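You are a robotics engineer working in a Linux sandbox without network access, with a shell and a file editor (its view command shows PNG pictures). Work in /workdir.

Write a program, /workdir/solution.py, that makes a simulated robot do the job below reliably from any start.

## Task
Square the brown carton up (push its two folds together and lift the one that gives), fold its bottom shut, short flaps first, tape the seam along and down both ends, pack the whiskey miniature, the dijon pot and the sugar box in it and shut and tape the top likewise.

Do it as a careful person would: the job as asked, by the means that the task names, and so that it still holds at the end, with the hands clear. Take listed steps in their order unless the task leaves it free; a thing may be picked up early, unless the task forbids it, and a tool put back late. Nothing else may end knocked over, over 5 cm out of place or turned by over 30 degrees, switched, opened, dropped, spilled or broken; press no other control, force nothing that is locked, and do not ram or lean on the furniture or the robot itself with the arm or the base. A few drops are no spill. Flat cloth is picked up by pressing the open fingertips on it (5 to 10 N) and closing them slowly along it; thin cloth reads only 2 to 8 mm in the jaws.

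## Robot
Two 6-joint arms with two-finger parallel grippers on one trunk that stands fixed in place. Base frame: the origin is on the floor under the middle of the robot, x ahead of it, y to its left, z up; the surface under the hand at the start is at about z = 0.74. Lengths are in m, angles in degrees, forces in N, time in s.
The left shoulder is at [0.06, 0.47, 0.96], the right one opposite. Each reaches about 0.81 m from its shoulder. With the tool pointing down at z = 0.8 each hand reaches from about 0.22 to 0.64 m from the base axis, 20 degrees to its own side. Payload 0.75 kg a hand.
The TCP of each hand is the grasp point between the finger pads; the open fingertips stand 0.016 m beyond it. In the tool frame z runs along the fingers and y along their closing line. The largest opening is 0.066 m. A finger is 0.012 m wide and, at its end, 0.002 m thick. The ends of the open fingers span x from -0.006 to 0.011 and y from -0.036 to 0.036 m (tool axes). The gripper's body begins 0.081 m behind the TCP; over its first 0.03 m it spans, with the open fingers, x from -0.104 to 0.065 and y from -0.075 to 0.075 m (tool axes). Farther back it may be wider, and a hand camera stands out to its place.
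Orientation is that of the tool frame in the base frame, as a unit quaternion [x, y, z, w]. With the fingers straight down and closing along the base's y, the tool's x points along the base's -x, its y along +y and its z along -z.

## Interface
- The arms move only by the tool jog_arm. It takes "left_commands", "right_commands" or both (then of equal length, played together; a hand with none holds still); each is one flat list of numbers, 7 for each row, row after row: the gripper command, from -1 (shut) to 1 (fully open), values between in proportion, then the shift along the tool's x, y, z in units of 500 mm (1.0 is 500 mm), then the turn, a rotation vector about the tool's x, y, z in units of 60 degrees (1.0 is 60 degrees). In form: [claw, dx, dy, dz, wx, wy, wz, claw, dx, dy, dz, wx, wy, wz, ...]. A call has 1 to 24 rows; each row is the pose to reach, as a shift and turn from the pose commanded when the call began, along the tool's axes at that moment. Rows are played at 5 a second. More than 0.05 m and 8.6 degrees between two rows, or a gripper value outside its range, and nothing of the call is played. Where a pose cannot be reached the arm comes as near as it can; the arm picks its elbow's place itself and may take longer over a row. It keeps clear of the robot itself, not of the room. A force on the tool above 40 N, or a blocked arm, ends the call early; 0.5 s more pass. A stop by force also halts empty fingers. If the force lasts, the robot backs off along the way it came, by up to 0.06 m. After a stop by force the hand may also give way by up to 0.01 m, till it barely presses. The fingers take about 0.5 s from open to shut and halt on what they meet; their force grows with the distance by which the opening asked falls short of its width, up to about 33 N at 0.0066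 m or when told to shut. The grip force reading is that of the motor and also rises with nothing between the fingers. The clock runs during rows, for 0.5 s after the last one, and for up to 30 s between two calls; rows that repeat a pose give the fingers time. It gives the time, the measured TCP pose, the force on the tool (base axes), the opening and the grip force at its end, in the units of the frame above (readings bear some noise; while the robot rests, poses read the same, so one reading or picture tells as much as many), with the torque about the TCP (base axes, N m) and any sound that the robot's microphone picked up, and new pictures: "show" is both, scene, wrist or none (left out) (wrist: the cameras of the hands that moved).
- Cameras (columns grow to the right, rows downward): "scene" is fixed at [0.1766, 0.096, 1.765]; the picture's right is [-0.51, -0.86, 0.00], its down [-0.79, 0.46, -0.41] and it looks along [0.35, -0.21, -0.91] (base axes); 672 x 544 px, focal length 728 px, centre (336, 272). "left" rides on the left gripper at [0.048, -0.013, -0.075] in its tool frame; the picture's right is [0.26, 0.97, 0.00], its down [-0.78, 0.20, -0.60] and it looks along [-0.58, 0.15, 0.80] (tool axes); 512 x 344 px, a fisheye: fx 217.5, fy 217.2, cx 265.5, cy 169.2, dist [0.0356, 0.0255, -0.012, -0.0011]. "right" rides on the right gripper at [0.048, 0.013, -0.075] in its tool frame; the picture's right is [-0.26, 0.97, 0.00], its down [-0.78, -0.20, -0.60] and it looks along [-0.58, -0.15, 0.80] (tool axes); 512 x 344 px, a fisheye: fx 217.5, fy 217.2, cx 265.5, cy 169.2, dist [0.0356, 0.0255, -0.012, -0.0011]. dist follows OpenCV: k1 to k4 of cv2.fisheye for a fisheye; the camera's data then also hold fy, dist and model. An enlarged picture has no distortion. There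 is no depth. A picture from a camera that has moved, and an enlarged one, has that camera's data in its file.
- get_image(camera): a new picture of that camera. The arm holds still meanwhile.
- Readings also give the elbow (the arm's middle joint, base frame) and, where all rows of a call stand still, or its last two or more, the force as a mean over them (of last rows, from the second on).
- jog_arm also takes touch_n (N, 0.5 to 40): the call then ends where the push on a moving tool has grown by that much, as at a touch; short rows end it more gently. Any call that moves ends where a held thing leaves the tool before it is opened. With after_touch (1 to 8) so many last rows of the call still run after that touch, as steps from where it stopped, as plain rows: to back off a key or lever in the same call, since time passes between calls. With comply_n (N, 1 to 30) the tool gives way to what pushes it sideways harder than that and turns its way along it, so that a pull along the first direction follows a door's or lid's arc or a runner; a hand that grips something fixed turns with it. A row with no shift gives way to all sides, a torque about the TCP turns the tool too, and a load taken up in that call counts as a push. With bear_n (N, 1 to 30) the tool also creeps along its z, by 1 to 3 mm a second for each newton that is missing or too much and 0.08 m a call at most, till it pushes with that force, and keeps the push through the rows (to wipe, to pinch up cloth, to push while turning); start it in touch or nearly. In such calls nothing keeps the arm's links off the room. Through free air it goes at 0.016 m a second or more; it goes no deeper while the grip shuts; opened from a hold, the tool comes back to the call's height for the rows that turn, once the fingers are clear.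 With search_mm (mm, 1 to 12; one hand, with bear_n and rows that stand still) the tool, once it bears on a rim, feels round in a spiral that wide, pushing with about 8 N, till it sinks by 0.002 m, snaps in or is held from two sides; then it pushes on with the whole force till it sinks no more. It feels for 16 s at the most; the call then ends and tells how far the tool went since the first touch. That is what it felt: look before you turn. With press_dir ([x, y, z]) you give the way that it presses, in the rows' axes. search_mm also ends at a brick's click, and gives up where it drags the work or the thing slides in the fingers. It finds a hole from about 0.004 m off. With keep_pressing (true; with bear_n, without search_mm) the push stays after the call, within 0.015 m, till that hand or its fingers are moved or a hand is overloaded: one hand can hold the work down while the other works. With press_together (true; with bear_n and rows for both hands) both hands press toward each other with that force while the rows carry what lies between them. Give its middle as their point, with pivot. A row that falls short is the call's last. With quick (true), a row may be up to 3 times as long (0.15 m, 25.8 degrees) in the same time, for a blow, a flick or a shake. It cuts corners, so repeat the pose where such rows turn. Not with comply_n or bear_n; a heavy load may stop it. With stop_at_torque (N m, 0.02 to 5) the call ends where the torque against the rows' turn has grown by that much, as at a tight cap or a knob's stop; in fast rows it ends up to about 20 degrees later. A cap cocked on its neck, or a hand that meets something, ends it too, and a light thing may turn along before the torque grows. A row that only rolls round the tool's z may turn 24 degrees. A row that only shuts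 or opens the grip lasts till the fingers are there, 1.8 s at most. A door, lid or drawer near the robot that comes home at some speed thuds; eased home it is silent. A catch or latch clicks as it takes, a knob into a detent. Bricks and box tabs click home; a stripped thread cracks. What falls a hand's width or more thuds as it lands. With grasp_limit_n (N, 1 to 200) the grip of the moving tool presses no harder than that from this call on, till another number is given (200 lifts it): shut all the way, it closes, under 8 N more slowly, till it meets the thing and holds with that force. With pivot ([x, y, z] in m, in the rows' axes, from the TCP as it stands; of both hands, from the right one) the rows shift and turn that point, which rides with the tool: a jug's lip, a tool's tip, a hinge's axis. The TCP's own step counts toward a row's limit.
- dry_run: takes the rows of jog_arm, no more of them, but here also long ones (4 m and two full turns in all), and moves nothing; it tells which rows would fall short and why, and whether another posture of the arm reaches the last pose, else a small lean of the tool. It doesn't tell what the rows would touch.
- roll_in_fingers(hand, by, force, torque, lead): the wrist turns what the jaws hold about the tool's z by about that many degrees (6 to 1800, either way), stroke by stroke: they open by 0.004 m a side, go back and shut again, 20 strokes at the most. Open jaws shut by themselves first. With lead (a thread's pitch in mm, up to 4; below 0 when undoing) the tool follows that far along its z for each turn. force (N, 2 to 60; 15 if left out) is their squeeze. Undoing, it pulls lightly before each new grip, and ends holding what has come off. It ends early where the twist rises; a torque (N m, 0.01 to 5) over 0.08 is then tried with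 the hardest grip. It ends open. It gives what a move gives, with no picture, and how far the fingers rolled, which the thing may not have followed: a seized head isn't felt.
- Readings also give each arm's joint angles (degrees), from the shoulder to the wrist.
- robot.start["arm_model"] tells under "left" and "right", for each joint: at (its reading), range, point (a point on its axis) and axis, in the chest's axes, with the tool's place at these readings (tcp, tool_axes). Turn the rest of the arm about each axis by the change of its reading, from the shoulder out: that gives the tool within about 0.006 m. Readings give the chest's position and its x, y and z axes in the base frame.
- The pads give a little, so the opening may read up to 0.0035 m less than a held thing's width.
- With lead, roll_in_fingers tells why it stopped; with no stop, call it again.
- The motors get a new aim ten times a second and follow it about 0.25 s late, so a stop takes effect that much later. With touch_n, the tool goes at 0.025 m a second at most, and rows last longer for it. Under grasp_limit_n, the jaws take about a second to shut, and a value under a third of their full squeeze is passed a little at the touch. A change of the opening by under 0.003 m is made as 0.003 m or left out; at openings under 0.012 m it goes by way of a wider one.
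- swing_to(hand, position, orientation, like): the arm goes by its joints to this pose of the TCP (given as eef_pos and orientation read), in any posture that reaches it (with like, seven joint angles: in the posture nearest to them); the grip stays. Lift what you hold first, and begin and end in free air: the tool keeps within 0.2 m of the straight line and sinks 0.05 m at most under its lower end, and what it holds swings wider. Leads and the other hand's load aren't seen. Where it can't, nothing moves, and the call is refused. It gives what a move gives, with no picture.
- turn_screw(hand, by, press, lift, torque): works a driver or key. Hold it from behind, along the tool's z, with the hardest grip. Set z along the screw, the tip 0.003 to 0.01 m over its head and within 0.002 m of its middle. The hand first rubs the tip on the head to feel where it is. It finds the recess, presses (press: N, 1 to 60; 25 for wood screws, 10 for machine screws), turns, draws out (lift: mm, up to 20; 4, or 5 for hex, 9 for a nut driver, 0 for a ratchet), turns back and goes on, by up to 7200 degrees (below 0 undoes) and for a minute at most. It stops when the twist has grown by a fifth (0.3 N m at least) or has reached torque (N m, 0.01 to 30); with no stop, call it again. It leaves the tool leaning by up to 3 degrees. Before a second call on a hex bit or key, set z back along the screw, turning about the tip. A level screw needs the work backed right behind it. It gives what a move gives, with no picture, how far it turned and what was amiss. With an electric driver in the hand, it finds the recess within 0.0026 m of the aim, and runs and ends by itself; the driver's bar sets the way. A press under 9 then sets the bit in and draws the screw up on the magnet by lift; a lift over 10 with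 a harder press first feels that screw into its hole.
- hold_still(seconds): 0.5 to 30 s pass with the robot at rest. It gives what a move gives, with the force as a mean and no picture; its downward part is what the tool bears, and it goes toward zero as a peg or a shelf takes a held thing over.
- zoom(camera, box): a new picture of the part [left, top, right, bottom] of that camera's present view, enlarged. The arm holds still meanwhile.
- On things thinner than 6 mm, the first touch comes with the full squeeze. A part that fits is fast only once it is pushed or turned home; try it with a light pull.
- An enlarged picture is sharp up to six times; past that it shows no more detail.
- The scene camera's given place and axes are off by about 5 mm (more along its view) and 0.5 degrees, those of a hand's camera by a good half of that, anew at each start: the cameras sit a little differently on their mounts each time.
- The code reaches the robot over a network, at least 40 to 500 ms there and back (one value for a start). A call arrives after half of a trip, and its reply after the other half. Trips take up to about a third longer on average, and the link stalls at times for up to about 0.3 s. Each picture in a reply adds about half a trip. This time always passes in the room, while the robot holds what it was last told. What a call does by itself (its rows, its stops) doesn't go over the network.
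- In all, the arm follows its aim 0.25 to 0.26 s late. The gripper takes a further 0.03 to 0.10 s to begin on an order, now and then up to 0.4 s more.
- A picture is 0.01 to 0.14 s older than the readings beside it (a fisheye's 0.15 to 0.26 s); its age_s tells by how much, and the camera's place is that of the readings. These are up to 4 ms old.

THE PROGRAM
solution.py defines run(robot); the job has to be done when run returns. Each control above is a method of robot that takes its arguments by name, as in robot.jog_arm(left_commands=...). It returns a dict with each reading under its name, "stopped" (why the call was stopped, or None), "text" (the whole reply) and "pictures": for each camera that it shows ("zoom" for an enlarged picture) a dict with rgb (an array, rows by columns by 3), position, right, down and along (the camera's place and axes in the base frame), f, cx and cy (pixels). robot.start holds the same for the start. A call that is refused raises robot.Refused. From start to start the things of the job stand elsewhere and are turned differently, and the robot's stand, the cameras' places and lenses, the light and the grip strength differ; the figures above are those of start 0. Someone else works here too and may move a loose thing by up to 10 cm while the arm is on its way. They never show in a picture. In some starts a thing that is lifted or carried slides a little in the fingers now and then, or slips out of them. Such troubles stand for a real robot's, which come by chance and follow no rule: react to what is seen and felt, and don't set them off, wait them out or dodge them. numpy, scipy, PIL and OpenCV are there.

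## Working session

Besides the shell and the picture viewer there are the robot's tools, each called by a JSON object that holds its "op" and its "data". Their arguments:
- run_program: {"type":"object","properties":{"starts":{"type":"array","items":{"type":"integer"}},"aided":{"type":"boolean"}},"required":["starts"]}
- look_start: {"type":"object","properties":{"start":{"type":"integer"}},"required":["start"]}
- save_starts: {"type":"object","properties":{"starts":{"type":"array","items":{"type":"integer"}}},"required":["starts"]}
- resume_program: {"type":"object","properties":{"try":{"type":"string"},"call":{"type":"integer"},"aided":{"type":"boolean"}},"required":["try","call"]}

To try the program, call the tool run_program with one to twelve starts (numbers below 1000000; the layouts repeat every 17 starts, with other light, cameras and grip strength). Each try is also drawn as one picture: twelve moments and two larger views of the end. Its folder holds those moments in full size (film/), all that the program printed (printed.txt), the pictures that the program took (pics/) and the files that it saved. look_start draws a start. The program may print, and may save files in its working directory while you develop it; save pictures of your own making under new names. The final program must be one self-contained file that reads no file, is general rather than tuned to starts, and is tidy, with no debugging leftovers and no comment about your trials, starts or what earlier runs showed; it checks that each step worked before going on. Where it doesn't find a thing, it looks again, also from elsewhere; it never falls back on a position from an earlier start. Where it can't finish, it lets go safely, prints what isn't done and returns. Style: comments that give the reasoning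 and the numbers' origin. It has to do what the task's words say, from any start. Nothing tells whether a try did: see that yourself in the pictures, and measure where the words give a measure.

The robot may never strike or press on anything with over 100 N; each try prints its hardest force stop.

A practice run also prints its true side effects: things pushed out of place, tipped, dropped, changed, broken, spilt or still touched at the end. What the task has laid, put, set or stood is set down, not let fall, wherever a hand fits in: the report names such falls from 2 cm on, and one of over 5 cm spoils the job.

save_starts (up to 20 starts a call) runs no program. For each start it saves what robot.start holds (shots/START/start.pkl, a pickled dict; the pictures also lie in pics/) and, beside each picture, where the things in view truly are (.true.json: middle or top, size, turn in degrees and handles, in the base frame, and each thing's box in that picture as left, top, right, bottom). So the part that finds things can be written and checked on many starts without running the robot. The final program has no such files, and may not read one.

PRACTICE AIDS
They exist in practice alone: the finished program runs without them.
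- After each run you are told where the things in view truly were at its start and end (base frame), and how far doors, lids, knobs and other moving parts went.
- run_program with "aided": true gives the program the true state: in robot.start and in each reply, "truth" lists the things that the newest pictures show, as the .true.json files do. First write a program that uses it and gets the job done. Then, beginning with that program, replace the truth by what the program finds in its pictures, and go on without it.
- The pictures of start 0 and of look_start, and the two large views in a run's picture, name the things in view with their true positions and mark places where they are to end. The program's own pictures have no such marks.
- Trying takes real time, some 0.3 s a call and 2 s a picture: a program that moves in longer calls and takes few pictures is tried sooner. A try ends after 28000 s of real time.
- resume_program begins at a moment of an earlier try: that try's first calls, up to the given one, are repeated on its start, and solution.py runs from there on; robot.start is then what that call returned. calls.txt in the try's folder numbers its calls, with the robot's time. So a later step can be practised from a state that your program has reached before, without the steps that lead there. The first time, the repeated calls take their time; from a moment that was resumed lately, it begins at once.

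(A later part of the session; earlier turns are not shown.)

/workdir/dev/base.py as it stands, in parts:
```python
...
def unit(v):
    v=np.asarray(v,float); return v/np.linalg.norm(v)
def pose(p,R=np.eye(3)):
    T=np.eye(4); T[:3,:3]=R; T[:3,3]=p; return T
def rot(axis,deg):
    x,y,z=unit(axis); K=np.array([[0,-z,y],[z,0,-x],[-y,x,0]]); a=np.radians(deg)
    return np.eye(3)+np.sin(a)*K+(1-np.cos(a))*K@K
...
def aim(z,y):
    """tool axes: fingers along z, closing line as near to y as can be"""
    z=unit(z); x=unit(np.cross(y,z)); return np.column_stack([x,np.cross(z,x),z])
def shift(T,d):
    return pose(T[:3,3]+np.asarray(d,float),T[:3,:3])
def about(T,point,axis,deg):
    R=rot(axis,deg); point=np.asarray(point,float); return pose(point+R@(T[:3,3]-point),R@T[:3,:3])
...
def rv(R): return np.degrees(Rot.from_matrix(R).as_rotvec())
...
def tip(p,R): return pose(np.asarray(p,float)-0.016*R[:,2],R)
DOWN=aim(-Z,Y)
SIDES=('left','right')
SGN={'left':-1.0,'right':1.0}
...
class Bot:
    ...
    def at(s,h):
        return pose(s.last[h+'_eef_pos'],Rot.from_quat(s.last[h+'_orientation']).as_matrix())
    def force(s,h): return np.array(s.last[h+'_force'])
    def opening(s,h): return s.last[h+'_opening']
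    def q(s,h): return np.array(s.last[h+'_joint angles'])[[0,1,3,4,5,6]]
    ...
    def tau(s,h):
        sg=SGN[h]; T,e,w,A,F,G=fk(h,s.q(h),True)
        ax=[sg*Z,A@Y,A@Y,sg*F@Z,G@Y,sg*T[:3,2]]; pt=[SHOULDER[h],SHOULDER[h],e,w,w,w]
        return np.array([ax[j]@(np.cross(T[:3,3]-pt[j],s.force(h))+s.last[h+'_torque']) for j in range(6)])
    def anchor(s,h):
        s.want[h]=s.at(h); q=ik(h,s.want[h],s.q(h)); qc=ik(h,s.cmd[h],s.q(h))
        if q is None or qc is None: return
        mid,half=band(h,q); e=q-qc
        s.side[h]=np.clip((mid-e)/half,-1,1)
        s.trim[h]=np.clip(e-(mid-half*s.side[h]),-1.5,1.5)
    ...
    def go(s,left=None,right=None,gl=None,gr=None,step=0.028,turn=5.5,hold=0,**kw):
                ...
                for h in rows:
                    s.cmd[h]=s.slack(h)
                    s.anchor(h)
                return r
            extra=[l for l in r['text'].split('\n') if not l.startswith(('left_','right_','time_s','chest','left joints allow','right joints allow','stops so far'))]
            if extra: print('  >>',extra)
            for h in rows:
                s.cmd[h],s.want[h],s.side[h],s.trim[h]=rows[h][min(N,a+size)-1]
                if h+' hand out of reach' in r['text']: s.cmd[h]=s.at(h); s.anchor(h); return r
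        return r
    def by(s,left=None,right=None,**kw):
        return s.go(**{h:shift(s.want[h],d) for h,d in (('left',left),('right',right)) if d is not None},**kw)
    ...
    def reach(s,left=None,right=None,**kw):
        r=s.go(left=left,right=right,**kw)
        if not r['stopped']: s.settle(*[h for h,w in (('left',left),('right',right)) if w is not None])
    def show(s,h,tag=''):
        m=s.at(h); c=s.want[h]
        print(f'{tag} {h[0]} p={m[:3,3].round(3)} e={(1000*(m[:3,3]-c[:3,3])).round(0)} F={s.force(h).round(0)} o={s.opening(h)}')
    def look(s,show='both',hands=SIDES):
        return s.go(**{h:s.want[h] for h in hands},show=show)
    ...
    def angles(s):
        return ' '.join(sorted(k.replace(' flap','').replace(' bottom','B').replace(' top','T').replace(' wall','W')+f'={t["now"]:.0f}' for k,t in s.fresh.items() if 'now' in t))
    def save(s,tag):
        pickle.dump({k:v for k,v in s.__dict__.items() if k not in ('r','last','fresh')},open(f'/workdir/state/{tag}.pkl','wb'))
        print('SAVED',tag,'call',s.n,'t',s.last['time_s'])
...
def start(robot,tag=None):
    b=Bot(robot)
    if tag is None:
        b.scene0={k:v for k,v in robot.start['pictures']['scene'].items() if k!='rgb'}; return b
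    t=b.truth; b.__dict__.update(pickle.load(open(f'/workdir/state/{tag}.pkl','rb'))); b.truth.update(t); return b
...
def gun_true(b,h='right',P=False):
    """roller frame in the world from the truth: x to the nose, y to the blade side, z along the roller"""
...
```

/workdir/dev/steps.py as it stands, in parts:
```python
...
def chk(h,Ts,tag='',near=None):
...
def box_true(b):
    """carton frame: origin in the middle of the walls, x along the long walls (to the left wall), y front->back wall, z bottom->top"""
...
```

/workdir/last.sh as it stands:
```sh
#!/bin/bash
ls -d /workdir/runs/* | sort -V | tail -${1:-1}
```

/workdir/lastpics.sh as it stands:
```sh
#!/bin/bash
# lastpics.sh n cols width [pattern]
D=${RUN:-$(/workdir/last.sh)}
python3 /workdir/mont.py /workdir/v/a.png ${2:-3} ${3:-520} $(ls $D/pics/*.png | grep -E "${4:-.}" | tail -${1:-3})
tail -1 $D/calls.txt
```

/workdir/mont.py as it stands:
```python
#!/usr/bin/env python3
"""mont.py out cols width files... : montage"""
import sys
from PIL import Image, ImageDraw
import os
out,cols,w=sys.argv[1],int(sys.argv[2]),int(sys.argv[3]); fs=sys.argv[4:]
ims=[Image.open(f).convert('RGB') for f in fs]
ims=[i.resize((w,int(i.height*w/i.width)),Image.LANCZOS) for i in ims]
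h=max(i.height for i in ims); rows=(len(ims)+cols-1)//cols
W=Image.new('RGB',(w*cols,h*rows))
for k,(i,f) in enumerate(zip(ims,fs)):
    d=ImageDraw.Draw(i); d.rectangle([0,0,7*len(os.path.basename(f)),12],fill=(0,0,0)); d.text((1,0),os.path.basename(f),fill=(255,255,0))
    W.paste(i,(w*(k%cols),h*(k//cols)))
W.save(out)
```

View /workdir/v/a.png

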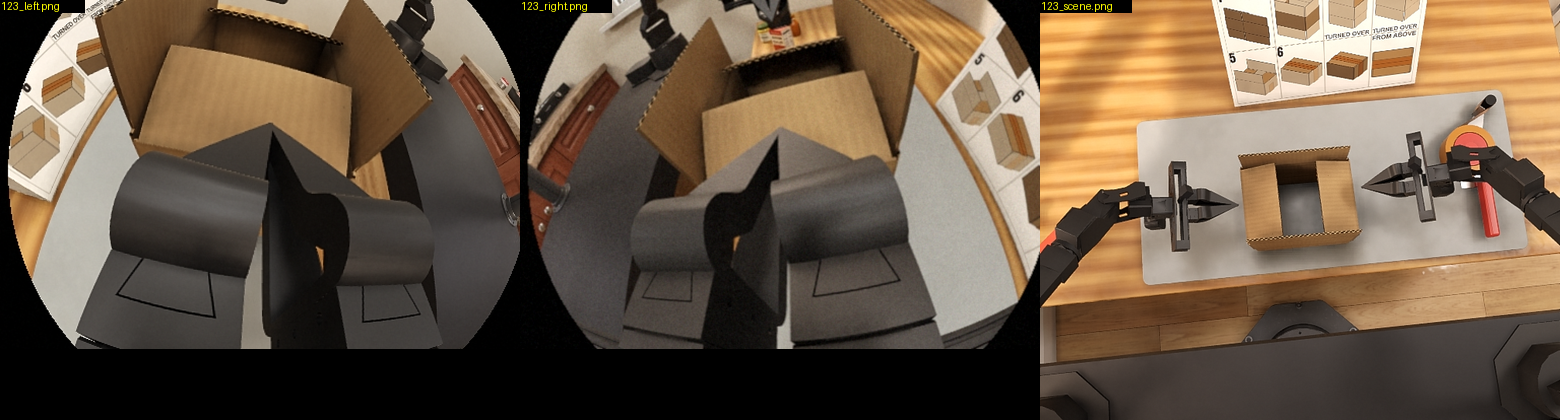

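View /workdir/start0/pics/000_scene.png

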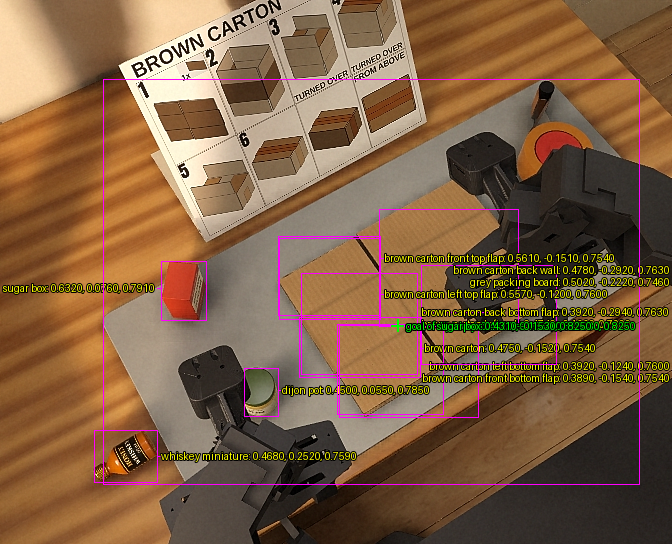

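```bash
cd /workdir
cat >> dev/steps.py <<'E'
def flap_pose(B,out,half,hz,a,off=0.006,r=0.048,along=0.0,tilts=(70,55,40,35)):
    out=unit(out); ax=np.cross(out,Z); piv=B[:3,3]+Z*hz+out*half+along*ax
    t=np.interp(a,[0,45,90,135],tilts)
    z=-(np.cos(np.radians(t))*Z+np.sin(np.radians(t))*out); R=aim(z,ax)
    if R[2,0]<0: R=aim(z,-ax)
    return tip(piv+rot(ax,a)@(r*Z+off*out),R)
def flat(v): return unit([v[0],v[1],0])
def toward(v,d): v=flat(v); return v*np.sign(v@d)
def yaw_true(b,to):
    b.look('wrist'); B=box_true(b); c=B[:3,3]; out=toward(B[:3,1],-X)
    P=pose(c+out*0.0718+Z*(0.051+0.05),aim(-Z,-out))
    a=np.degrees(np.arctan2(-1,0)-np.arctan2(out[1],out[0]))%360
    Q=shift(about(P,c,Z,a),[to[0]-c[0],to[1]-c[1],0.002])
    chk('right',[b.want['right'],shift(P,[0,0,0.05]),P,Q],near=b.q('right'))
    b.by(left=[0,0.1,0.05],right=[0,0,0.08])
    b.go(right=shift(P,[0,0,0.05]),gr=1); b.reach(right=P); b.go(gr=-1,hold=2)
    b.go(right=[shift(about(P,c,Z,a*t),[(to[0]-c[0])*t,(to[1]-c[1])*t,0.003]) for t in np.linspace(0,1,7)],step=0.012)
    b.go(gr=0.5,hold=2); b.by(right=[0,0,0.05],show='wrist'); print(b.angles(),box_true(b).round(3))
E
cat > solution.py <<'E'
import sys; sys.path.insert(0,'/workdir/dev')
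from steps import *
def run(robot):
    b=start(robot,'short')
    yaw_true(b,[0.41,-0.04])
    B=box_true(b)
    F=lambda h,a,off=0.006: flap_pose(B,toward(B[:3,1],-SGN[h]*Y),0.0718,0.051,a,off)
    b.by(right=[0,-0.08,0.0])
    for h in SIDES: chk(h,[b.want[h],F(h,0,0.04),F(h,45),F(h,90),F(h,135)],near=b.q(h))
    b.go(**{h:F(h,0,0.04) for h in SIDES},gl=-1,gr=-1)
    b.reach(**{h:F(h,0,0.012) for h in SIDES})
    for top in (90,105,120):
        b.go(**{h:[F(h,a) for a in range(0,top+1,5)] for h in SIDES},step=0.008,show='both'); print(top,b.angles(),b.force('left').round(0),b.force('right').round(0))
        b.go(**{h:[F(h,a) for a in range(top,5,-10)] for h in SIDES},step=0.015,show='wrist'); print('   free',b.angles(),box_true(b)[:3,3])
    b.look('both')
    b.save('long')
E
```

```text
(no output)
```

{"op": "resume_program", "data": {"try": "031_start5", "call": 95, "aided": true}}

```text
start 5: the program ran to its end; ended at 244 s after 25 calls; force stops 2, the hardest at 40 N; side effects: parcel left is still touched; picture: runs/032_start5/film.png
truly, at the start (base frame, m): brown carton middle [0.472, -0.029, 0.754], turned -90.0 degrees; whiskey miniature middle [0.428, 0.197, 0.792], turned 85.0 degrees; brown carton inside top [0.428, -0.029, 0.825], turned -90.0 degrees; dijon pot middle [0.527, 0.25, 0.785], turned -83.0 degrees; sugar box middle [0.621, 0.118, 0.791], turned 100.0 degrees; brown carton back bottom flap middle [0.385, -0.169, 0.763], turned to 0.0 degrees (shut 90.0, open 0.0); brown carton front bottom flap middle [0.386, -0.029, 0.754], turned to 0.0 degrees (shut 90.0, open 0.0); brown carton left bottom flap middle [0.39, 0.001, 0.76], turned to 0.0 degrees (shut 90.0, open 0.0); brown carton back wall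 middle [0.472, -0.169, 0.763], turned to 178.0 degrees (shut 90.0, open 0.0); brown carton left wall middle [0.472, 0.001, 0.76], turned to 2.0 degrees (shut 90.0, open 0.0); grey packing board middle [0.497, -0.1, 0.746], turned -90.0 degrees; brown carton back top flap middle [0.558, -0.17, 0.763], turned to 0.0 degrees (shut 90.0, open 0.0); brown carton left top flap middle [0.555, 0.0, 0.76], turned to 0.0 degrees (shut 90.0, open 0.0); brown carton front top flap middle [0.559, -0.03, 0.754], turned to 0.0 degrees (shut 90.0, open 0.0)
truly, at the end (base frame, m): brown carton middle [0.268, -0.14, 0.871], turned -20.0 degrees; whiskey miniature middle [0.456, 0.58, 0.78], turned 137.0 degrees; brown carton inside top [0.29, -0.072, 0.917], turned -20.0 degrees; sugar box middle [0.412, 0.48, 0.779], turned 133.0 degrees; brown carton right bottom flap middle [0.355, -0.095, 0.938], turned to 65.3 degrees (shut 90.0, open 0.0); brown carton back bottom flap middle [0.312, -0.005, 0.96], turned to 1.5 degrees (shut 90.0, open 0.0); brown carton right wall middle [0.389, -0.106, 0.878], turned to 89.6 degrees (shut 90.0, open 0.0); brown carton back wall middle [0.317, -0.005, 0.874], turned to 90.4 degrees (shut 90.0, open 0.0); brown carton front bottom flap middle [0.264, -0.139, 0.957], turned to 0.6 degrees (shut 90.0, open 0.0); brown carton left bottom flap middle [0.225, -0.049, 0.929], turned to 67.8 degrees (shut 90.0, open 0.0); brown carton back top flap middle [0.322, -0.005, 0.788], turned to 1.5 degrees (shut 90.0, open 0.0); brown carton left wall middle [0.197, -0.038, 0.867], turned to 89.6 degrees (shut 90.0, open 0.0); brown carton front top flap middle [0.273, -0.139, 0.785], turned to 1.1 degrees (shut 90.0, open 0.0); grey packing board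 middle [0.497, -0.1, 0.746], turned -90.0 degrees; red tape gun middle [0.494, -0.414, 0.781], turned 0.0 degrees; carton leaflet middle [0.804, -0.112, 0.873], turned -88.0 degrees
truly, parts that move: brown carton back bottom flap turns from 90 (shut) to 0 (open) degrees: 0 at the start, -1.5 to 6.8 on the way, 1.5 at the end; brown carton front bottom flap turns from 90 (shut) to 0 (open) degrees: 0 at the start, -0.8 to 7.3 on the way, 0.6 at the end; brown carton left bottom flap turns from 90 (shut) to 0 (open) degrees: 0 at the start, 0 to 124.4 on the way, 67.8 at the end; brown carton back wall turns from 90 (shut) to 0 (open) degrees: 178 at the start, 80.4 to 178 on the way, 90.4 at the end; brown carton left wall turns from 90 (shut) to 0 (open) degrees: 2 at the start, 2 to 99.6 on the way, 89.6 at the end; brown carton back top flap turns from 90 (shut) to 0 (open) degrees: 0 at the start, -0.6 to 2 on the way, 1.5 at the end; brown carton left top flap turns from 90 (shut) to 0 (open) degrees: 0 at the start, 0 to 0 on the way, 0 at the end; brown carton front top flap turns from 90 (shut) to 0 (open) degrees: 0 at the start, -0.8 to 2.3 on the way, 1.1 at the end
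 right ok 19..56 14..44 28..108 0..85 53..107 46..146
backB=-1 backT=1 backW=93 frontB=1 frontT=-1 leftB=68 leftW=87 rightB=65 rightT=-0 rightW=87 [[-1.     0.     0.     0.405]
 [ 0.     1.    -0.    -0.047]
 [ 0.     0.    -1.     0.873]
 [ 0.     0.     0.     1.   ]]
 left ok 12..46 13..34 76..108 32..90 44..71 59..119
 right ok 17..38 14..23 73..116 -0..85 46..90 38..104
  stopped: row 19 (right hand): the arm was blocked (hand on something outside); the 
90 backB=3 backT=0 backW=91 frontB=4 frontT=1 leftB=68 leftT=0 leftW=89 rightB=66 rightW=89 [ 7. -3.  2.] [ 5. -0.  2.]
  stopped: row 7 (left hand): the force on the tool passed its limit at 40 N (the rea
   free backB=2 backT=0 backW=90 frontB=2 frontT=1 leftB=68 leftT=0 leftW=90 rightB=65 rightW=90 [ 0.4025 -0.0455  0.8755]
  stopped: row 12 (right hand): the arm was blocked (hand on something outside); the 
105 backB=3 backT=0 backW=91 frontB=4 frontT=1 leftB=68 leftW=89 rightB=66 rightW=89 [ 8. -2.  2.] [6. 2. 2.]
  stopped: row 7 (left hand): the force on the tool passed its limit at 40 N (the rea
   free backB=2 backT=1 backW=92 frontB=2 frontT=1 leftB=68 leftW=88 rightB=65 rightW=88 [ 0.381 -0.045  0.876]
120 backB=2 backW=90 frontB=7 frontT=1 leftB=68 leftW=90 rightB=65 rightT=-0 rightW=90 [ 1. -2.  3.] [ 6. -3. 25.]
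   free backB=2 backT=2 backW=90 frontB=1 frontT=1 leftB=68 leftW=90 rightB=65 rightW=90 [ 0.293  -0.072   0.8725]
SAVED long call 120 t 244.0
```

```bash
cd /workdir; cat runs/032_start5/calls.txt | tail -18 | tr '\n' ';'; ls runs/032_start5/pics | tr '\n' ' '; python3 mont.py v/a.png 3 500 $(ls runs/032_start5/pics/*.png | sed -n 4,6p)
```

```text
103 202.5 s jog_arm;104 205.0 s jog_arm;105 206.1 s jog_arm;106 207.4 s jog_arm;107 212.1 s jog_arm;108 213.0 s jog_arm;109 213.8 s jog_arm;110 214.8 s jog_arm;111 215.6 s jog_arm;112 219.9 s jog_arm;113 222.1 s jog_arm;114 226.3 s jog_arm;115 229.2 s jog_arm;116 231.3 s jog_arm;117 235.6 s jog_arm;118 239.6 s jog_arm;119 243.0 s jog_arm;120 244.0 s jog_arm;126_left.json 126_left.png 126_right.json 126_right.png 126_scene.json 126_scene.png 127_left.json 127_left.png 127_right.json 127_right.png 137_right.json 137_right.png 145_left.json 145_left.png 145_right.json 145_right.png 145_scene.json 145_scene.png 146_left.json 146_left.png 146_right.json 146_right.png 148_left.json 148_left.png 148_right.json 148_right.png 148_scene.json 148_scene.png 149_left.json 149_left.png 149_right.json 149_right.png 151_left.json 151_left.png 151_right.json 151_right.png 151_scene.json 151_scene.png 152_left.json 152_left.png 152_right.json 152_right.png 153_left.json 153_left.png 153_right.json 153_right.png 153_scene.json 153_scene.png 
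```

View /workdir/v/a.png

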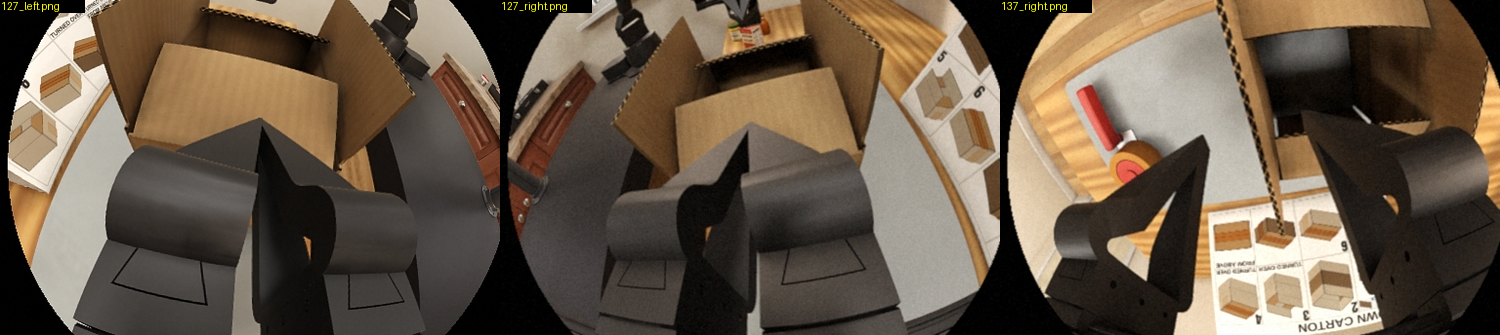

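```bash
cd /workdir; python3 mont.py v/a.png 3 500 runs/032_start5/pics/145_{left,right,scene}.png
```

```text
(no output)
```

View /workdir/v/a.png

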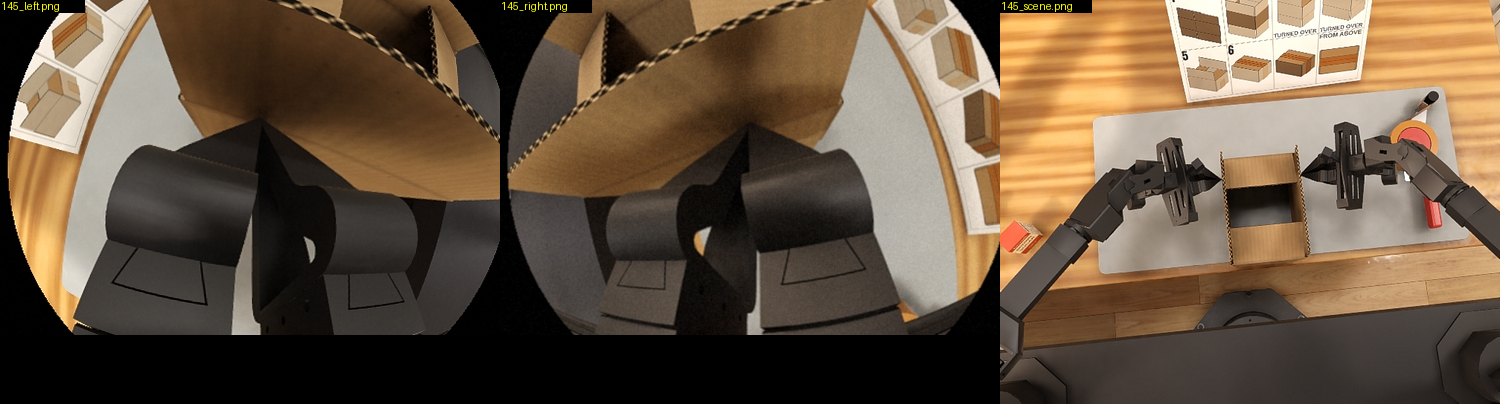

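```bash
cd /workdir
cat > solution.py <<'E'
import sys; sys.path.insert(0,'/workdir/dev')
from steps import *
def run(robot):
    b=start(robot,'short')
    b.look('wrist'); B=box_true(b); c=B[:3,3]
    b.by(left=[0,0.1,0.1],right=[0,-0.03,0.08])
    for h in ('right','left'):
        out=toward(B[:3,0],-SGN[h]*Y); piv=c+out*0.1018+Z*0.047
        def P(op,dz,t=10):
            z=-(np.cos(np.radians(t))*Z+np.sin(np.radians(t))*out); R=aim(z,-SGN[h]*out)
            return tip(piv+out*(0.009-op/2*np.cos(np.radians(t)))+Z*dz,R)
        chk(h,[b.want[h],P(0.066,0.06),P(0.066,-0.025)],near=b.q(h))
        b.go(**{h:P(0.066,0.07),'g'+h[0]:1}); b.reach(**{h:P(0.066,0.04)})
        b.go(**{h:P(0.066,-0.022)},step=0.006,show='wrist'); print(b.angles(),b.force(h).round(0))
        for op in (0.05,0.04,0.03,0.022,0.016):
            b.go(**{h:P(op,-0.022),'g'+h[0]:op/0.033-1},hold=2,show='wrist'); print(op,b.opening(h),b.last[h+'_gripper_force'],b.angles(),b.force(h).round(0))
        b.look('both')
        b.go(**{h:P(0.05,-0.022),'g'+h[0]:0.5},hold=1); b.go(**{h:P(0.05,0.05)},step=0.01,show='wrist'); print('free',b.angles(),box_true(b)[:3,3])
        b.by(**{h:out*0.15+Z*0.03})
    b.save('pinched')
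E
```

```text
(no output)
```

{"op": "resume_program", "data": {"try": "031_start5", "call": 95, "aided": true}}

```text
start 5: the program ran to its end; ended at 240 s after 32 calls; force stops 0; side effects: none; picture: runs/033_start5/film.png
truly, at the start (base frame, m): brown carton middle [0.472, -0.029, 0.754], turned -90.0 degrees; whiskey miniature middle [0.428, 0.197, 0.792], turned 85.0 degrees; brown carton inside top [0.428, -0.029, 0.825], turned -90.0 degrees; dijon pot middle [0.527, 0.25, 0.785], turned -83.0 degrees; sugar box middle [0.621, 0.118, 0.791], turned 100.0 degrees; brown carton back bottom flap middle [0.385, -0.169, 0.763], turned to 0.0 degrees (shut 90.0, open 0.0); brown carton front bottom flap middle [0.386, -0.029, 0.754], turned to 0.0 degrees (shut 90.0, open 0.0); brown carton left bottom flap middle [0.39, 0.001, 0.76], turned to 0.0 degrees (shut 90.0, open 0.0); brown carton back wall middle [0.472, -0.169, 0.763], turned to 178.0 degrees (shut 90.0, open 0.0); brown carton left wall middle [0.472, 0.001, 0.76], turned to 2.0 degrees (shut 90.0, open 0.0); grey packing board middle [0.497, -0.1, 0.746], turned -90.0 degrees; brown carton back top flap middle [0.558, -0.17, 0.763], turned to 0.0 degrees (shut 90.0, open 0.0); brown carton left top flap middle [0.555, 0.0, 0.76], turned to 0.0 degrees (shut 90.0, open 0.0); brown carton front top flap middle [0.559, -0.03, 0.754], turned to 0.0 degrees (shut 90.0, open 0.0)
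truly, at the end (base frame, m): brown carton middle [0.355, -0.021, 0.873], turned -87.0 degrees; whiskey miniature middle [0.456, 0.58, 0.78], turned 137.0 degrees; brown carton inside top [0.427, -0.018, 0.918], turned -87.0 degrees; sugar box middle [0.412, 0.48, 0.779], turned 133.0 degrees; brown carton left wall middle [0.422, 0.081, 0.873], turned to 87.2 degrees (shut 90.0, open 0.0); brown carton left bottom flap middle [0.422, 0.046, 0.915], turned to 98.1 degrees (shut 90.0, open 0.0); brown carton right wall middle [0.432, -0.123, 0.873], turned to 87.2 degrees (shut 90.0, open 0.0); brown carton right bottom flap middle [0.432, -0.087, 0.924], turned to 83.7 degrees (shut 90.0, open 0.0); brown carton back bottom flap middle [0.5, -0.021, 0.96], turned to -1.4 degrees (shut 90.0, open 0.0); brown carton front bottom flap middle [0.355, -0.021, 0.96], turned to -0.8 degrees (shut 90.0, open 0.0); brown carton right top flap middle [0.432, -0.123, 0.791], turned to -0.0 degrees (shut 90.0, open 0.0); brown carton back wall middle [0.499, -0.021, 0.873], turned to 92.8 degrees (shut 90.0, open 0.0); red tape gun middle [0.494, -0.414, 0.781], turned 0.0 degrees; grey packing board middle [0.497, -0.1, 0.746], turned -90.0 degrees; brown carton back top flap middle [0.499, -0.021, 0.787], turned to 0.5 degrees (shut 90.0, open 0.0); brown carton front top flap middle [0.356, -0.021, 0.787], turned to 1.1 degrees (shut 90.0, open 0.0)
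truly, parts that move: brown carton back bottom flap turns from 90 (shut) to 0 (open) degrees: 0 at the start, -1.5 to 0 on the way, -1.4 at the end; brown carton front bottom flap turns from 90 (shut) to 0 (open) degrees: 0 at the start, -0.8 to 0 on the way, -0.8 at the end; brown carton left bottom flap turns from 90 (shut) to 0 (open) degrees: 0 at the start, 0 to 156.4 on the way, 98.1 at the end; brown carton back wall turns from 90 (shut) to 0 (open) degrees: 178 at the start, 88.4 to 178 on the way, 92.8 at the end; brown carton left wall turns from 90 (shut) to 0 (open) degrees: 2 at the start, 2 to 91.6 on the way, 87.2 at the end; brown carton back top flap turns from 90 (shut) to 0 (open) degrees: 0 at the start, 0 to 0.5 on the way, 0.5 at the end; brown carton left top flap turns from 90 (shut) to 0 (open) degrees: 0 at the start, 0 to 0 on the way, 0 at the end; brown carton front top flap turns from 90 (shut) to 0 (open) degrees: 0 at the start, 0 to 1.4 on the way, 1.1 at the end
 right ok 15..41 10..31 61..104 7..77 68..84 39..71
backB=-2 backT=0 backW=89 frontB=-1 frontT=1 leftB=68 leftT=0 leftW=91 rightB=111 rightW=91 [3. 1. 7.]
0.05 0.0504 2.0 backB=-1 backT=0 backW=90 frontB=-1 frontT=1 leftB=68 leftT=0 leftW=90 rightB=114 rightW=90 [11. 11. -0.]
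0.04 0.0394 3.1 backB=-1 backT=0 backW=91 frontB=-1 frontT=1 leftB=68 leftT=0 leftW=89 rightB=122 rightW=89 [12. 11.  0.]
0.03 0.0304 2.7 backB=-1 backT=0 backW=91 frontB=-1 frontT=1 leftB=68 leftT=0 leftW=89 rightB=130 rightW=89 [12. 11.  1.]
  stopped: row 3 (right hand): the held thing left the tool; the commanded pose is no
0.022 0.0226 2.6 backB=-1 backT=0 backW=92 frontB=-1 frontT=1 leftB=68 leftT=0 leftW=88 rightB=138 rightW=88 [-1.  0. -0.]
0.016 0.0166 5.0 backB=-1 backT=0 backW=92 frontB=-1 frontT=1 leftB=67 leftT=0 leftW=88 rightB=148 rightW=88 [ 6.  5. -1.]
free backB=-1 backT=0 backW=93 frontB=-1 frontT=1 leftB=67 leftT=0 leftW=87 rightB=95 rightW=87 [ 0.4275 -0.039   0.873 ]
 left ok 12..45 9..40 43..101 7..75 73..90 43..74
backB=-1 backT=0 backW=93 frontB=-1 frontT=1 leftB=114 leftT=0 leftW=87 rightB=84 rightT=-0 rightW=87 [ 2. -2.  8.]
0.05 0.0502 0.7 backB=-1 backT=0 backW=93 frontB=-1 frontT=1 leftB=118 leftT=0 leftW=87 rightB=84 rightT=-0 rightW=87 [ 14. -15.   3.]
0.04 0.0388 2.1 backB=-1 backT=0 backW=93 frontB=-1 frontT=1 leftB=124 leftT=0 leftW=87 rightB=84 rightT=-0 rightW=87 [ 12. -14.   2.]
  stopped: row 3 (left hand): the held thing left the tool; the commanded pose is now
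0.03 0.0296 2.5 backB=-1 backT=0 backW=93 frontB=-1 frontT=1 leftB=134 leftT=0 leftW=87 rightB=84 rightT=-0 rightW=87 [-5.  4. -3.]
  stopped: row 3 (left hand): the held thing left the tool; the commanded pose is now
0.022 0.0198 4.9 backB=-1 backT=0 backW=93 frontB=-1 frontT=1 leftB=147 leftT=0 leftW=87 rightB=84 rightT=-0 rightW=87 [-3.  4. -2.]
0.016 0.0144 4.3 backB=-1 backT=0 backW=93 frontB=-1 frontT=1 leftB=156 leftT=0 leftW=87 rightB=84 rightT=-0 rightW=87 [ 13. -13.   2.]
free backB=-1 backT=0 backW=93 frontB=-1 frontT=1 leftB=98 leftW=87 rightB=84 rightT=-0 rightW=87 [ 0.427 -0.021  0.873]
SAVED pinched call 127 t 240.2
```

```bash
cd /workdir
cat > solution.py <<'E'
import sys; sys.path.insert(0,'/workdir/dev')
from steps import *
def run(robot):
    b=start(robot,'pinched')
    yaw_true(b,[0.41,-0.04])
    B=box_true(b)
    F=lambda h,a,off=0.006: flap_pose(B,toward(B[:3,1],-SGN[h]*Y),0.0718,0.051,a,off,r=0.052)
    b.by(right=[0,-0.08,0.0])
    b.go(**{h:F(h,0,0.04) for h in SIDES},gl=-1,gr=-1)
    b.reach(**{h:F(h,0,0.012) for h in SIDES})
    for top in (90,105):
        r=b.go(**{h:[F(h,a) for a in range(0,top+1,5)] for h in SIDES},step=0.008,show='both'); print(top,b.angles(),b.force('left').round(0),b.force('right').round(0))
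        if r['stopped']: return
        b.go(**{h:[F(h,a) for a in range(top,5,-10)] for h in SIDES},step=0.015,show='wrist'); print('   free',b.angles(),box_true(b)[:3,3])
    B=box_true(b); c=B[:3,3]; ex=toward(B[:3,0],X)
    H=lambda dz: tip(c-ex*0.06+Z*(0.053+dz),aim(-Z*np.cos(.35)+ex*np.sin(.35),np.cross(Z,ex)))
    b.by(left=[0,0.02,0.06],right=[0,-0.15,0.05],gl=1,gr=1)
    chk('left',[b.want['left'],H(0.07),H(0)],near=b.q('left'))
    b.reach(left=H(0.07))
    for dz in (0.03,0.01,0.003,0):
        b.go(left=H(dz),step=0.005,show='wrist'); print(dz,b.angles(),b.force('left').round(0))
    b.look('both')
    b.save('held')
E
```

```text
(no output)
```

{"op": "resume_program", "data": {"try": "033_start5", "call": 127, "aided": true}}

```text
start 5: the program ran to its end; ended at 298 s after 27 calls; force stops 0; side effects: parcel back bottom is still touched; parcel front bottom is still touched; picture: runs/034_start5/film.png
truly, at the start (base frame, m): brown carton middle [0.472, -0.029, 0.754], turned -90.0 degrees; whiskey miniature middle [0.428, 0.197, 0.792], turned 85.0 degrees; brown carton inside top [0.428, -0.029, 0.825], turned -90.0 degrees; dijon pot middle [0.527, 0.25, 0.785], turned -83.0 degrees; sugar box middle [0.621, 0.118, 0.791], turned 100.0 degrees; brown carton back bottom flap middle [0.385, -0.169, 0.763], turned to 0.0 degrees (shut 90.0, open 0.0); brown carton front bottom flap middle [0.386, -0.029, 0.754], turned to 0.0 degrees (shut 90.0, open 0.0); brown carton left bottom flap middle [0.39, 0.001, 0.76], turned to 0.0 degrees (shut 90.0, open 0.0); brown carton back wall middle [0.472, -0.169, 0.763], turned to 178.0 degrees (shut 90.0, open 0.0); brown carton left wall middle [0.472, 0.001, 0.76],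 turned to 2.0 degrees (shut 90.0, open 0.0); grey packing board middle [0.497, -0.1, 0.746], turned -90.0 degrees; brown carton back top flap middle [0.558, -0.17, 0.763], turned to 0.0 degrees (shut 90.0, open 0.0); brown carton left top flap middle [0.555, 0.0, 0.76], turned to 0.0 degrees (shut 90.0, open 0.0); brown carton front top flap middle [0.559, -0.03, 0.754], turned to 0.0 degrees (shut 90.0, open 0.0)
truly, at the end (base frame, m): brown carton middle [0.401, -0.13, 0.873], turned 0.0 degrees; whiskey miniature middle [0.456, 0.58, 0.78], turned 137.0 degrees; brown carton inside top [0.401, -0.058, 0.918], turned 0.0 degrees; dijon pot middle [0.356, 0.6, 0.773], turned -34.0 degrees; sugar box middle [0.412, 0.48, 0.779], turned 133.0 degrees; brown carton left bottom flap middle [0.337, -0.059, 0.921], turned to 88.4 degrees (shut 90.0, open 0.0); brown carton front bottom flap middle [0.401, -0.1, 0.944], turned to 56.2 degrees (shut 90.0, open 0.0); brown carton back bottom flap middle [0.406, -0.02, 0.936], turned to 71.1 degrees (shut 90.0, open 0.0); brown carton left wall middle [0.301, -0.057, 0.873], turned to 88.2 degrees (shut 90.0, open 0.0); brown carton back wall middle [0.406, 0.014, 0.873], turned to 91.8 degrees (shut 90.0, open 0.0); brown carton right bottom flap middle [0.469, -0.058, 0.921], turned to 89.0 degrees (shut 90.0, open 0.0); brown carton left top flap middle [0.301, -0.057, 0.791], turned to 0.0 degrees (shut 90.0, open 0.0); brown carton right wall middle [0.505, -0.059, 0.873], turned to 88.2 degrees (shut 90.0, open 0.0); brown carton front top flap middle [0.401, -0.13, 0.787], turned to 0.3 degrees (shut 90.0, open 0.0); brown carton right top flap middle [0.505, -0.059, 0.791], turned to -0.0 degrees (shut 90.0,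 open 0.0); grey packing board middle [0.497, -0.1, 0.746], turned -90.0 degrees
truly, parts that move: brown carton back bottom flap turns from 90 (shut) to 0 (open) degrees: 0 at the start, -1.5 to 90.3 on the way, 71.1 at the end; brown carton front bottom flap turns from 90 (shut) to 0 (open) degrees: 0 at the start, -0.8 to 90.4 on the way, 56.2 at the end; brown carton left bottom flap turns from 90 (shut) to 0 (open) degrees: 0 at the start, 0 to 156.4 on the way, 88.4 at the end; brown carton back wall turns from 90 (shut) to 0 (open) degrees: 178 at the start, 88.4 to 178 on the way, 91.8 at the end; brown carton left wall turns from 90 (shut) to 0 (open) degrees: 2 at the start, 2 to 91.6 on the way, 88.2 at the end; brown carton back top flap turns from 90 (shut) to 0 (open) degrees: 0 at the start, -0.8 to 0.9 on the way, -0.8 at the end; brown carton left top flap turns from 90 (shut) to 0 (open) degrees: 0 at the start, 0 to 0 on the way, 0 at the end; brown carton front top flap turns from 90 (shut) to 0 (open) degrees: 0 at the start, -1.5 to 1.4 on the way, 0.3 at the end
 right ok 25..56 10..42 32..86 -0..9 79..106 24..144
backB=-1 backT=1 backW=93 frontB=1 frontT=-1 leftB=98 leftT=0 leftW=87 rightB=84 rightT=-0 rightW=87 [[-1.     0.025  0.     0.41 ]
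 [ 0.025  1.    -0.    -0.048]
 [ 0.     0.    -1.     0.873]
 [ 0.     0.     0.     1.   ]]
90 backB=81 backT=-1 backW=91 frontB=89 leftB=90 leftT=0 leftW=89 rightB=90 rightW=89 [-8. 15.  4.] [-9. -9.  2.]
   free backB=41 backW=90 frontB=45 leftB=88 leftT=0 leftW=90 rightB=86 rightW=90 [ 0.403 -0.062  0.873]
105 backB=90 backW=92 frontB=90 leftB=90 leftT=0 leftW=88 rightB=90 rightW=88 [-11.  16.  10.] [ -7. -12.  18.]
   free backB=47 backW=92 frontB=50 leftB=88 leftT=0 leftW=88 rightB=88 rightW=88 [ 0.403  -0.0585  0.873 ]
 left OUT [ 0.347 -0.045  1.015]
  >> ['left hand out of reach, approached as far as the arm can: row 20 (row 20: the arm is stretched; short by 0.006 m and 3.0 degrees)']
0.03 backB=57 backW=92 frontB=50 leftB=88 leftT=0 leftW=88 rightB=88 rightT=-0 rightW=88 [ 2. -4.  6.]
0.01 backB=65 backW=92 frontB=51 leftB=88 leftT=0 leftW=88 rightB=89 rightT=-0 rightW=88 [  8. -23.   7.]
0.003 backB=69 backW=92 frontB=54 leftB=88 leftT=0 leftW=88 rightB=89 rightT=-0 rightW=88 [  7. -18.   7.]
0 backB=71 backW=92 frontB=56 leftB=88 leftT=0 leftW=88 rightB=89 rightT=-0 rightW=88 [  8. -21.   9.]
SAVED held call 154 t 297.9
```

```bash
cd /workdir; ./lastpics.sh 3 3 500
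```

```text
154 297.9 s jog_arm
```

View /workdir/v/a.png

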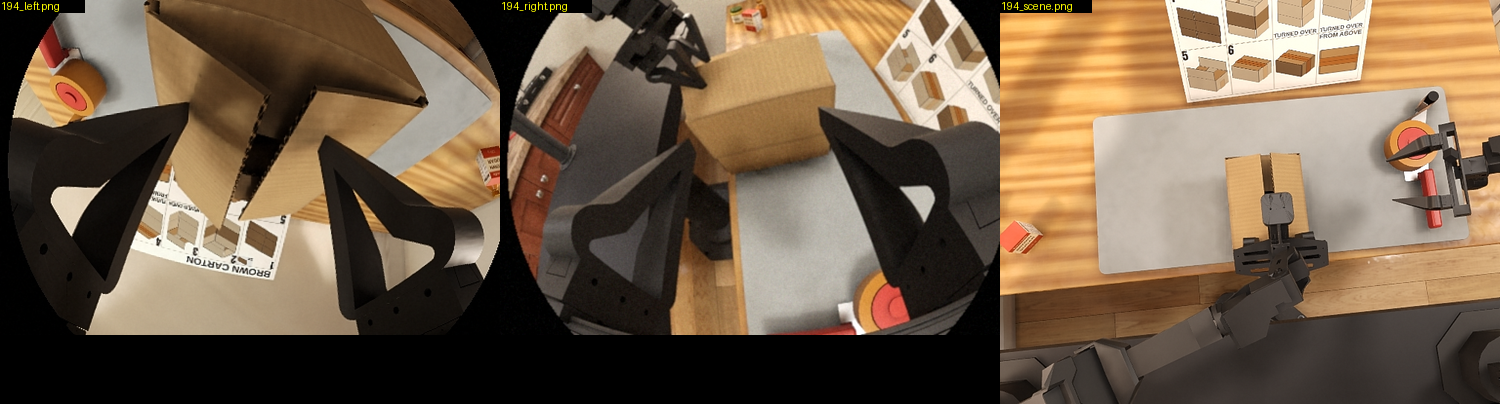

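```bash
cd /workdir; cat > solution.py <<'E'
import sys; sys.path.insert(0,'/workdir/dev')
from steps import *
def run(robot):
    b=start(robot,'held')
    b.show('left'); print(b.q('left'),b.tau('left').round(1),b.cmd['left'][:3,3],rv(b.at('left')[:3,:3]@b.want['left'][:3,:3].T))
    for i in range(3):
        b.by(left=[0,0,-0.006],step=0.003,show='wrist'); b.show('left'); print(b.angles(),b.q('left'),b.tau('left').round(1))
    b.look('both')
E
```

```text
(no output)
```

{"op": "resume_program", "data": {"try": "034_start5", "call": 154, "aided": true}}

```text
start 5: the program ran to its end; ended at 303 s after 4 calls; force stops 0; side effects: parcel back bottom is still touched; parcel front bottom is still touched; picture: runs/035_start5/film.png
truly, at the start (base frame, m): brown carton middle [0.472, -0.029, 0.754], turned -90.0 degrees; whiskey miniature middle [0.428, 0.197, 0.792], turned 85.0 degrees; brown carton inside top [0.428, -0.029, 0.825], turned -90.0 degrees; dijon pot middle [0.527, 0.25, 0.785], turned -83.0 degrees; sugar box middle [0.621, 0.118, 0.791], turned 100.0 degrees; brown carton back bottom flap middle [0.385, -0.169, 0.763], turned to 0.0 degrees (shut 90.0, open 0.0); brown carton front bottom flap middle [0.386, -0.029, 0.754], turned to 0.0 degrees (shut 90.0, open 0.0); brown carton left bottom flap middle [0.39, 0.001, 0.76], turned to 0.0 degrees (shut 90.0, open 0.0); brown carton back wall middle [0.472, -0.169, 0.763], turned to 178.0 degrees (shut 90.0, open 0.0); brown carton left wall middle [0.472, 0.001, 0.76], turned to 2.0 degrees (shut 90.0, open 0.0); grey packing board middle [0.497, -0.1, 0.746], turned -90.0 degrees; brown carton back top flap middle [0.558, -0.17, 0.763], turned to 0.0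 degrees (shut 90.0, open 0.0); brown carton left top flap middle [0.555, 0.0, 0.76], turned to 0.0 degrees (shut 90.0, open 0.0); brown carton front top flap middle [0.559, -0.03, 0.754], turned to 0.0 degrees (shut 90.0, open 0.0)
truly, at the end (base frame, m): brown carton middle [0.401, -0.13, 0.873], turned 0.0 degrees; whiskey miniature middle [0.456, 0.58, 0.78], turned 137.0 degrees; brown carton inside top [0.401, -0.058, 0.918], turned 0.0 degrees; dijon pot middle [0.356, 0.6, 0.773], turned -34.0 degrees; sugar box middle [0.412, 0.48, 0.779], turned 133.0 degrees; brown carton left bottom flap middle [0.337, -0.058, 0.921], turned to 88.8 degrees (shut 90.0, open 0.0); brown carton front bottom flap middle [0.401, -0.097, 0.938], turned to 66.6 degrees (shut 90.0, open 0.0); brown carton back bottom flap middle [0.406, -0.021, 0.93], turned to 80.8 degrees (shut 90.0, open 0.0); brown carton left wall middle [0.302, -0.057, 0.873], turned to 88.1 degrees (shut 90.0, open 0.0); brown carton back wall middle [0.406, 0.014, 0.873], turned to 91.9 degrees (shut 90.0, open 0.0); brown carton right bottom flap middle [0.47, -0.057, 0.921], turned to 89.3 degrees (shut 90.0, open 0.0); brown carton left top flap middle [0.302, -0.057, 0.791], turned to 0.0 degrees (shut 90.0, open 0.0); brown carton right wall middle [0.505, -0.059, 0.873], turned to 88.1 degrees (shut 90.0, open 0.0); brown carton front top flap middle [0.401, -0.13, 0.787], turned to 0.2 degrees (shut 90.0, open 0.0); grey packing board middle [0.497, -0.1, 0.746], turned -90.0 degrees; red tape gun middle [0.494, -0.414, 0.781], turned 0.0 degrees
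truly, parts that move: brown carton back bottom flap turns from 90 (shut) to 0 (open) degrees: 0 at the start, -1.4 to 90.3 on the way, 80.8 at the end; brown carton front bottom flap turns from 90 (shut) to 0 (open) degrees: 0 at the start, -0.8 to 90.4 on the way, 66.6 at the end; brown carton left bottom flap turns from 90 (shut) to 0 (open) degrees: 0 at the start, 0 to 98.1 on the way, 88.8 at the end; brown carton back wall turns from 90 (shut) to 0 (open) degrees: 178 at the start, 90.5 to 178 on the way, 91.9 at the end; brown carton left wall turns from 90 (shut) to 0 (open) degrees: 2 at the start, 2 to 89.5 on the way, 88.1 at the end; brown carton back top flap turns from 90 (shut) to 0 (open) degrees: 0 at the start, -0.8 to 2 on the way, 1.4 at the end; brown carton left top flap turns from 90 (shut) to 0 (open) degrees: 0 at the start, 0 to 0 on the way, 0 at the end; brown carton front top flap turns from 90 (shut) to 0 (open) degrees: 0 at the start, -1.5 to 4.5 on the way, 0.2 at the end
 l p=[ 0.338 -0.062  0.963] e=[ 1. -4. 22.] F=[  8. -20.   8.] o=0.0656
[ 68.6  48.8  34.3 -18.9  86.7  67.4] [ 1.5 -4.4 -5.6 -0.2 -4.2 -0. ] [ 0.3371 -0.0597  0.9702] [-2.1614 -1.3916 -0.6828]
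 l p=[ 0.338 -0.063  0.959] e=[ 0. -5. 24.] F=[  8. -22.  11.] o=0.0656
backB=75 backW=92 frontB=60 frontT=0 leftB=88 leftT=0 leftW=88 rightB=89 rightT=-0 rightW=88 [ 68.6  48.4  35.8 -19.   85.4  67.8] [ 1.7 -6.2 -7.  -0.4 -4.8  0.1]
 l p=[ 0.338 -0.063  0.957] e=[ 1. -5. 28.] F=[  8. -20.  10.] o=0.0656
backB=78 backW=92 frontB=63 frontT=0 leftB=89 leftT=0 leftW=88 rightB=89 rightW=88 [ 68.6  47.9  37.2 -19.1  84.2  68.2] [ 1.3 -6.1 -6.7 -0.5 -4.4  0. ]
 l p=[ 0.338 -0.063  0.954] e=[ 1. -5. 31.] F=[  6. -16.  11.] o=0.0654
backB=81 backW=92 frontB=67 frontT=0 leftB=89 leftT=0 leftW=88 rightB=89 rightW=88 [ 68.6  47.5  38.5 -19.1  83.1  68.7] [ 1.3 -6.2 -6.1 -0.4 -3.4 -0. ]
```

```bash
cd /workdir; python3 - <<'E'
s=open('dev/base.py').read()
s=s.replace("if h+' hand out of reach' in r['text']: s.cmd[h]=s.at(h); s.anchor(h); return r","if h+' hand out of reach' in r['text']: s.cmd[h]=s.want[h]=s.at(h); s.side[h]=s.trim[h]=np.zeros(6); return r")
open('dev/base.py','w').write(s)
E
cat >> dev/steps.py <<'E'
GRIP=pose([-0.200,0.0345,-0.003],DOWN)
def gun_pose(nose,th,ph):
    R=rot(Z,-ph)@rot(Y,th); t=np.radians(th)
    return pose([nose[0],nose[1],0.752+0.029*np.cos(t)+0.011*np.sin(t)],R)
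def gun_take(b):
    b.go(right=pose([0.40,-0.45,0.95],DOWN),gr=1,show='wrist')
    c=np.array(b.truth['red tape gun']['centre']); n=c[:2]+[0.1425,-0.0515]
    P=gun_pose(n,0,0)@GRIP
    b.go(right=shift(P,[0,0,0.06]),gr=0.4); b.reach(right=P); b.go(gr=-1,hold=3,show='wrist'); gun_true(b,P=True)
    m=np.array([0.42,n[1]]); k=np.array([0.42,max(n[1],-0.52)])
    W=[(n,t,0) for t in (5,10,20,30,40)]+[(m,40,0)]+[(m,40,p) for p in range(10,91,10)]+[(k,40,90)]+[(k,t,90) for t in range(45,91,5)]
    W=[gun_pose(*w)@GRIP for w in W]; chk('right',W,near=b.q('right'))
    for a,z in ((0,5),(5,6),(6,15),(15,26)):
        b.go(right=W[a:z],step=0.015,show='wrist'); gun_true(b,P=True)
    b.by(right=[0,0,0.1],show='both'); gun_true(b,P=True); b.show('right')
    return W
E
cat > solution.py <<'E'
import sys; sys.path.insert(0,'/workdir/dev')
from steps import *
def run(robot):
    b=start(robot,'held')
    b.trim['left']=np.zeros(6)
    B=box_true(b); c=B[:3,3]; ex=toward(B[:3,0],X)
    H=lambda dz: tip(c-ex*0.065+Z*(0.053+dz),aim(-Z*np.cos(.65)+ex*np.sin(.65),np.cross(Z,ex)))
    b.reach(left=H(0.055))
    for dz in (0.02,0.005,0,-0.005):
        b.go(left=H(dz),step=0.005,show='wrist'); b.show('left'); print(dz,b.angles())
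    gun_take(b)
    b.save('armed')
E
```

```text
(no output)
```

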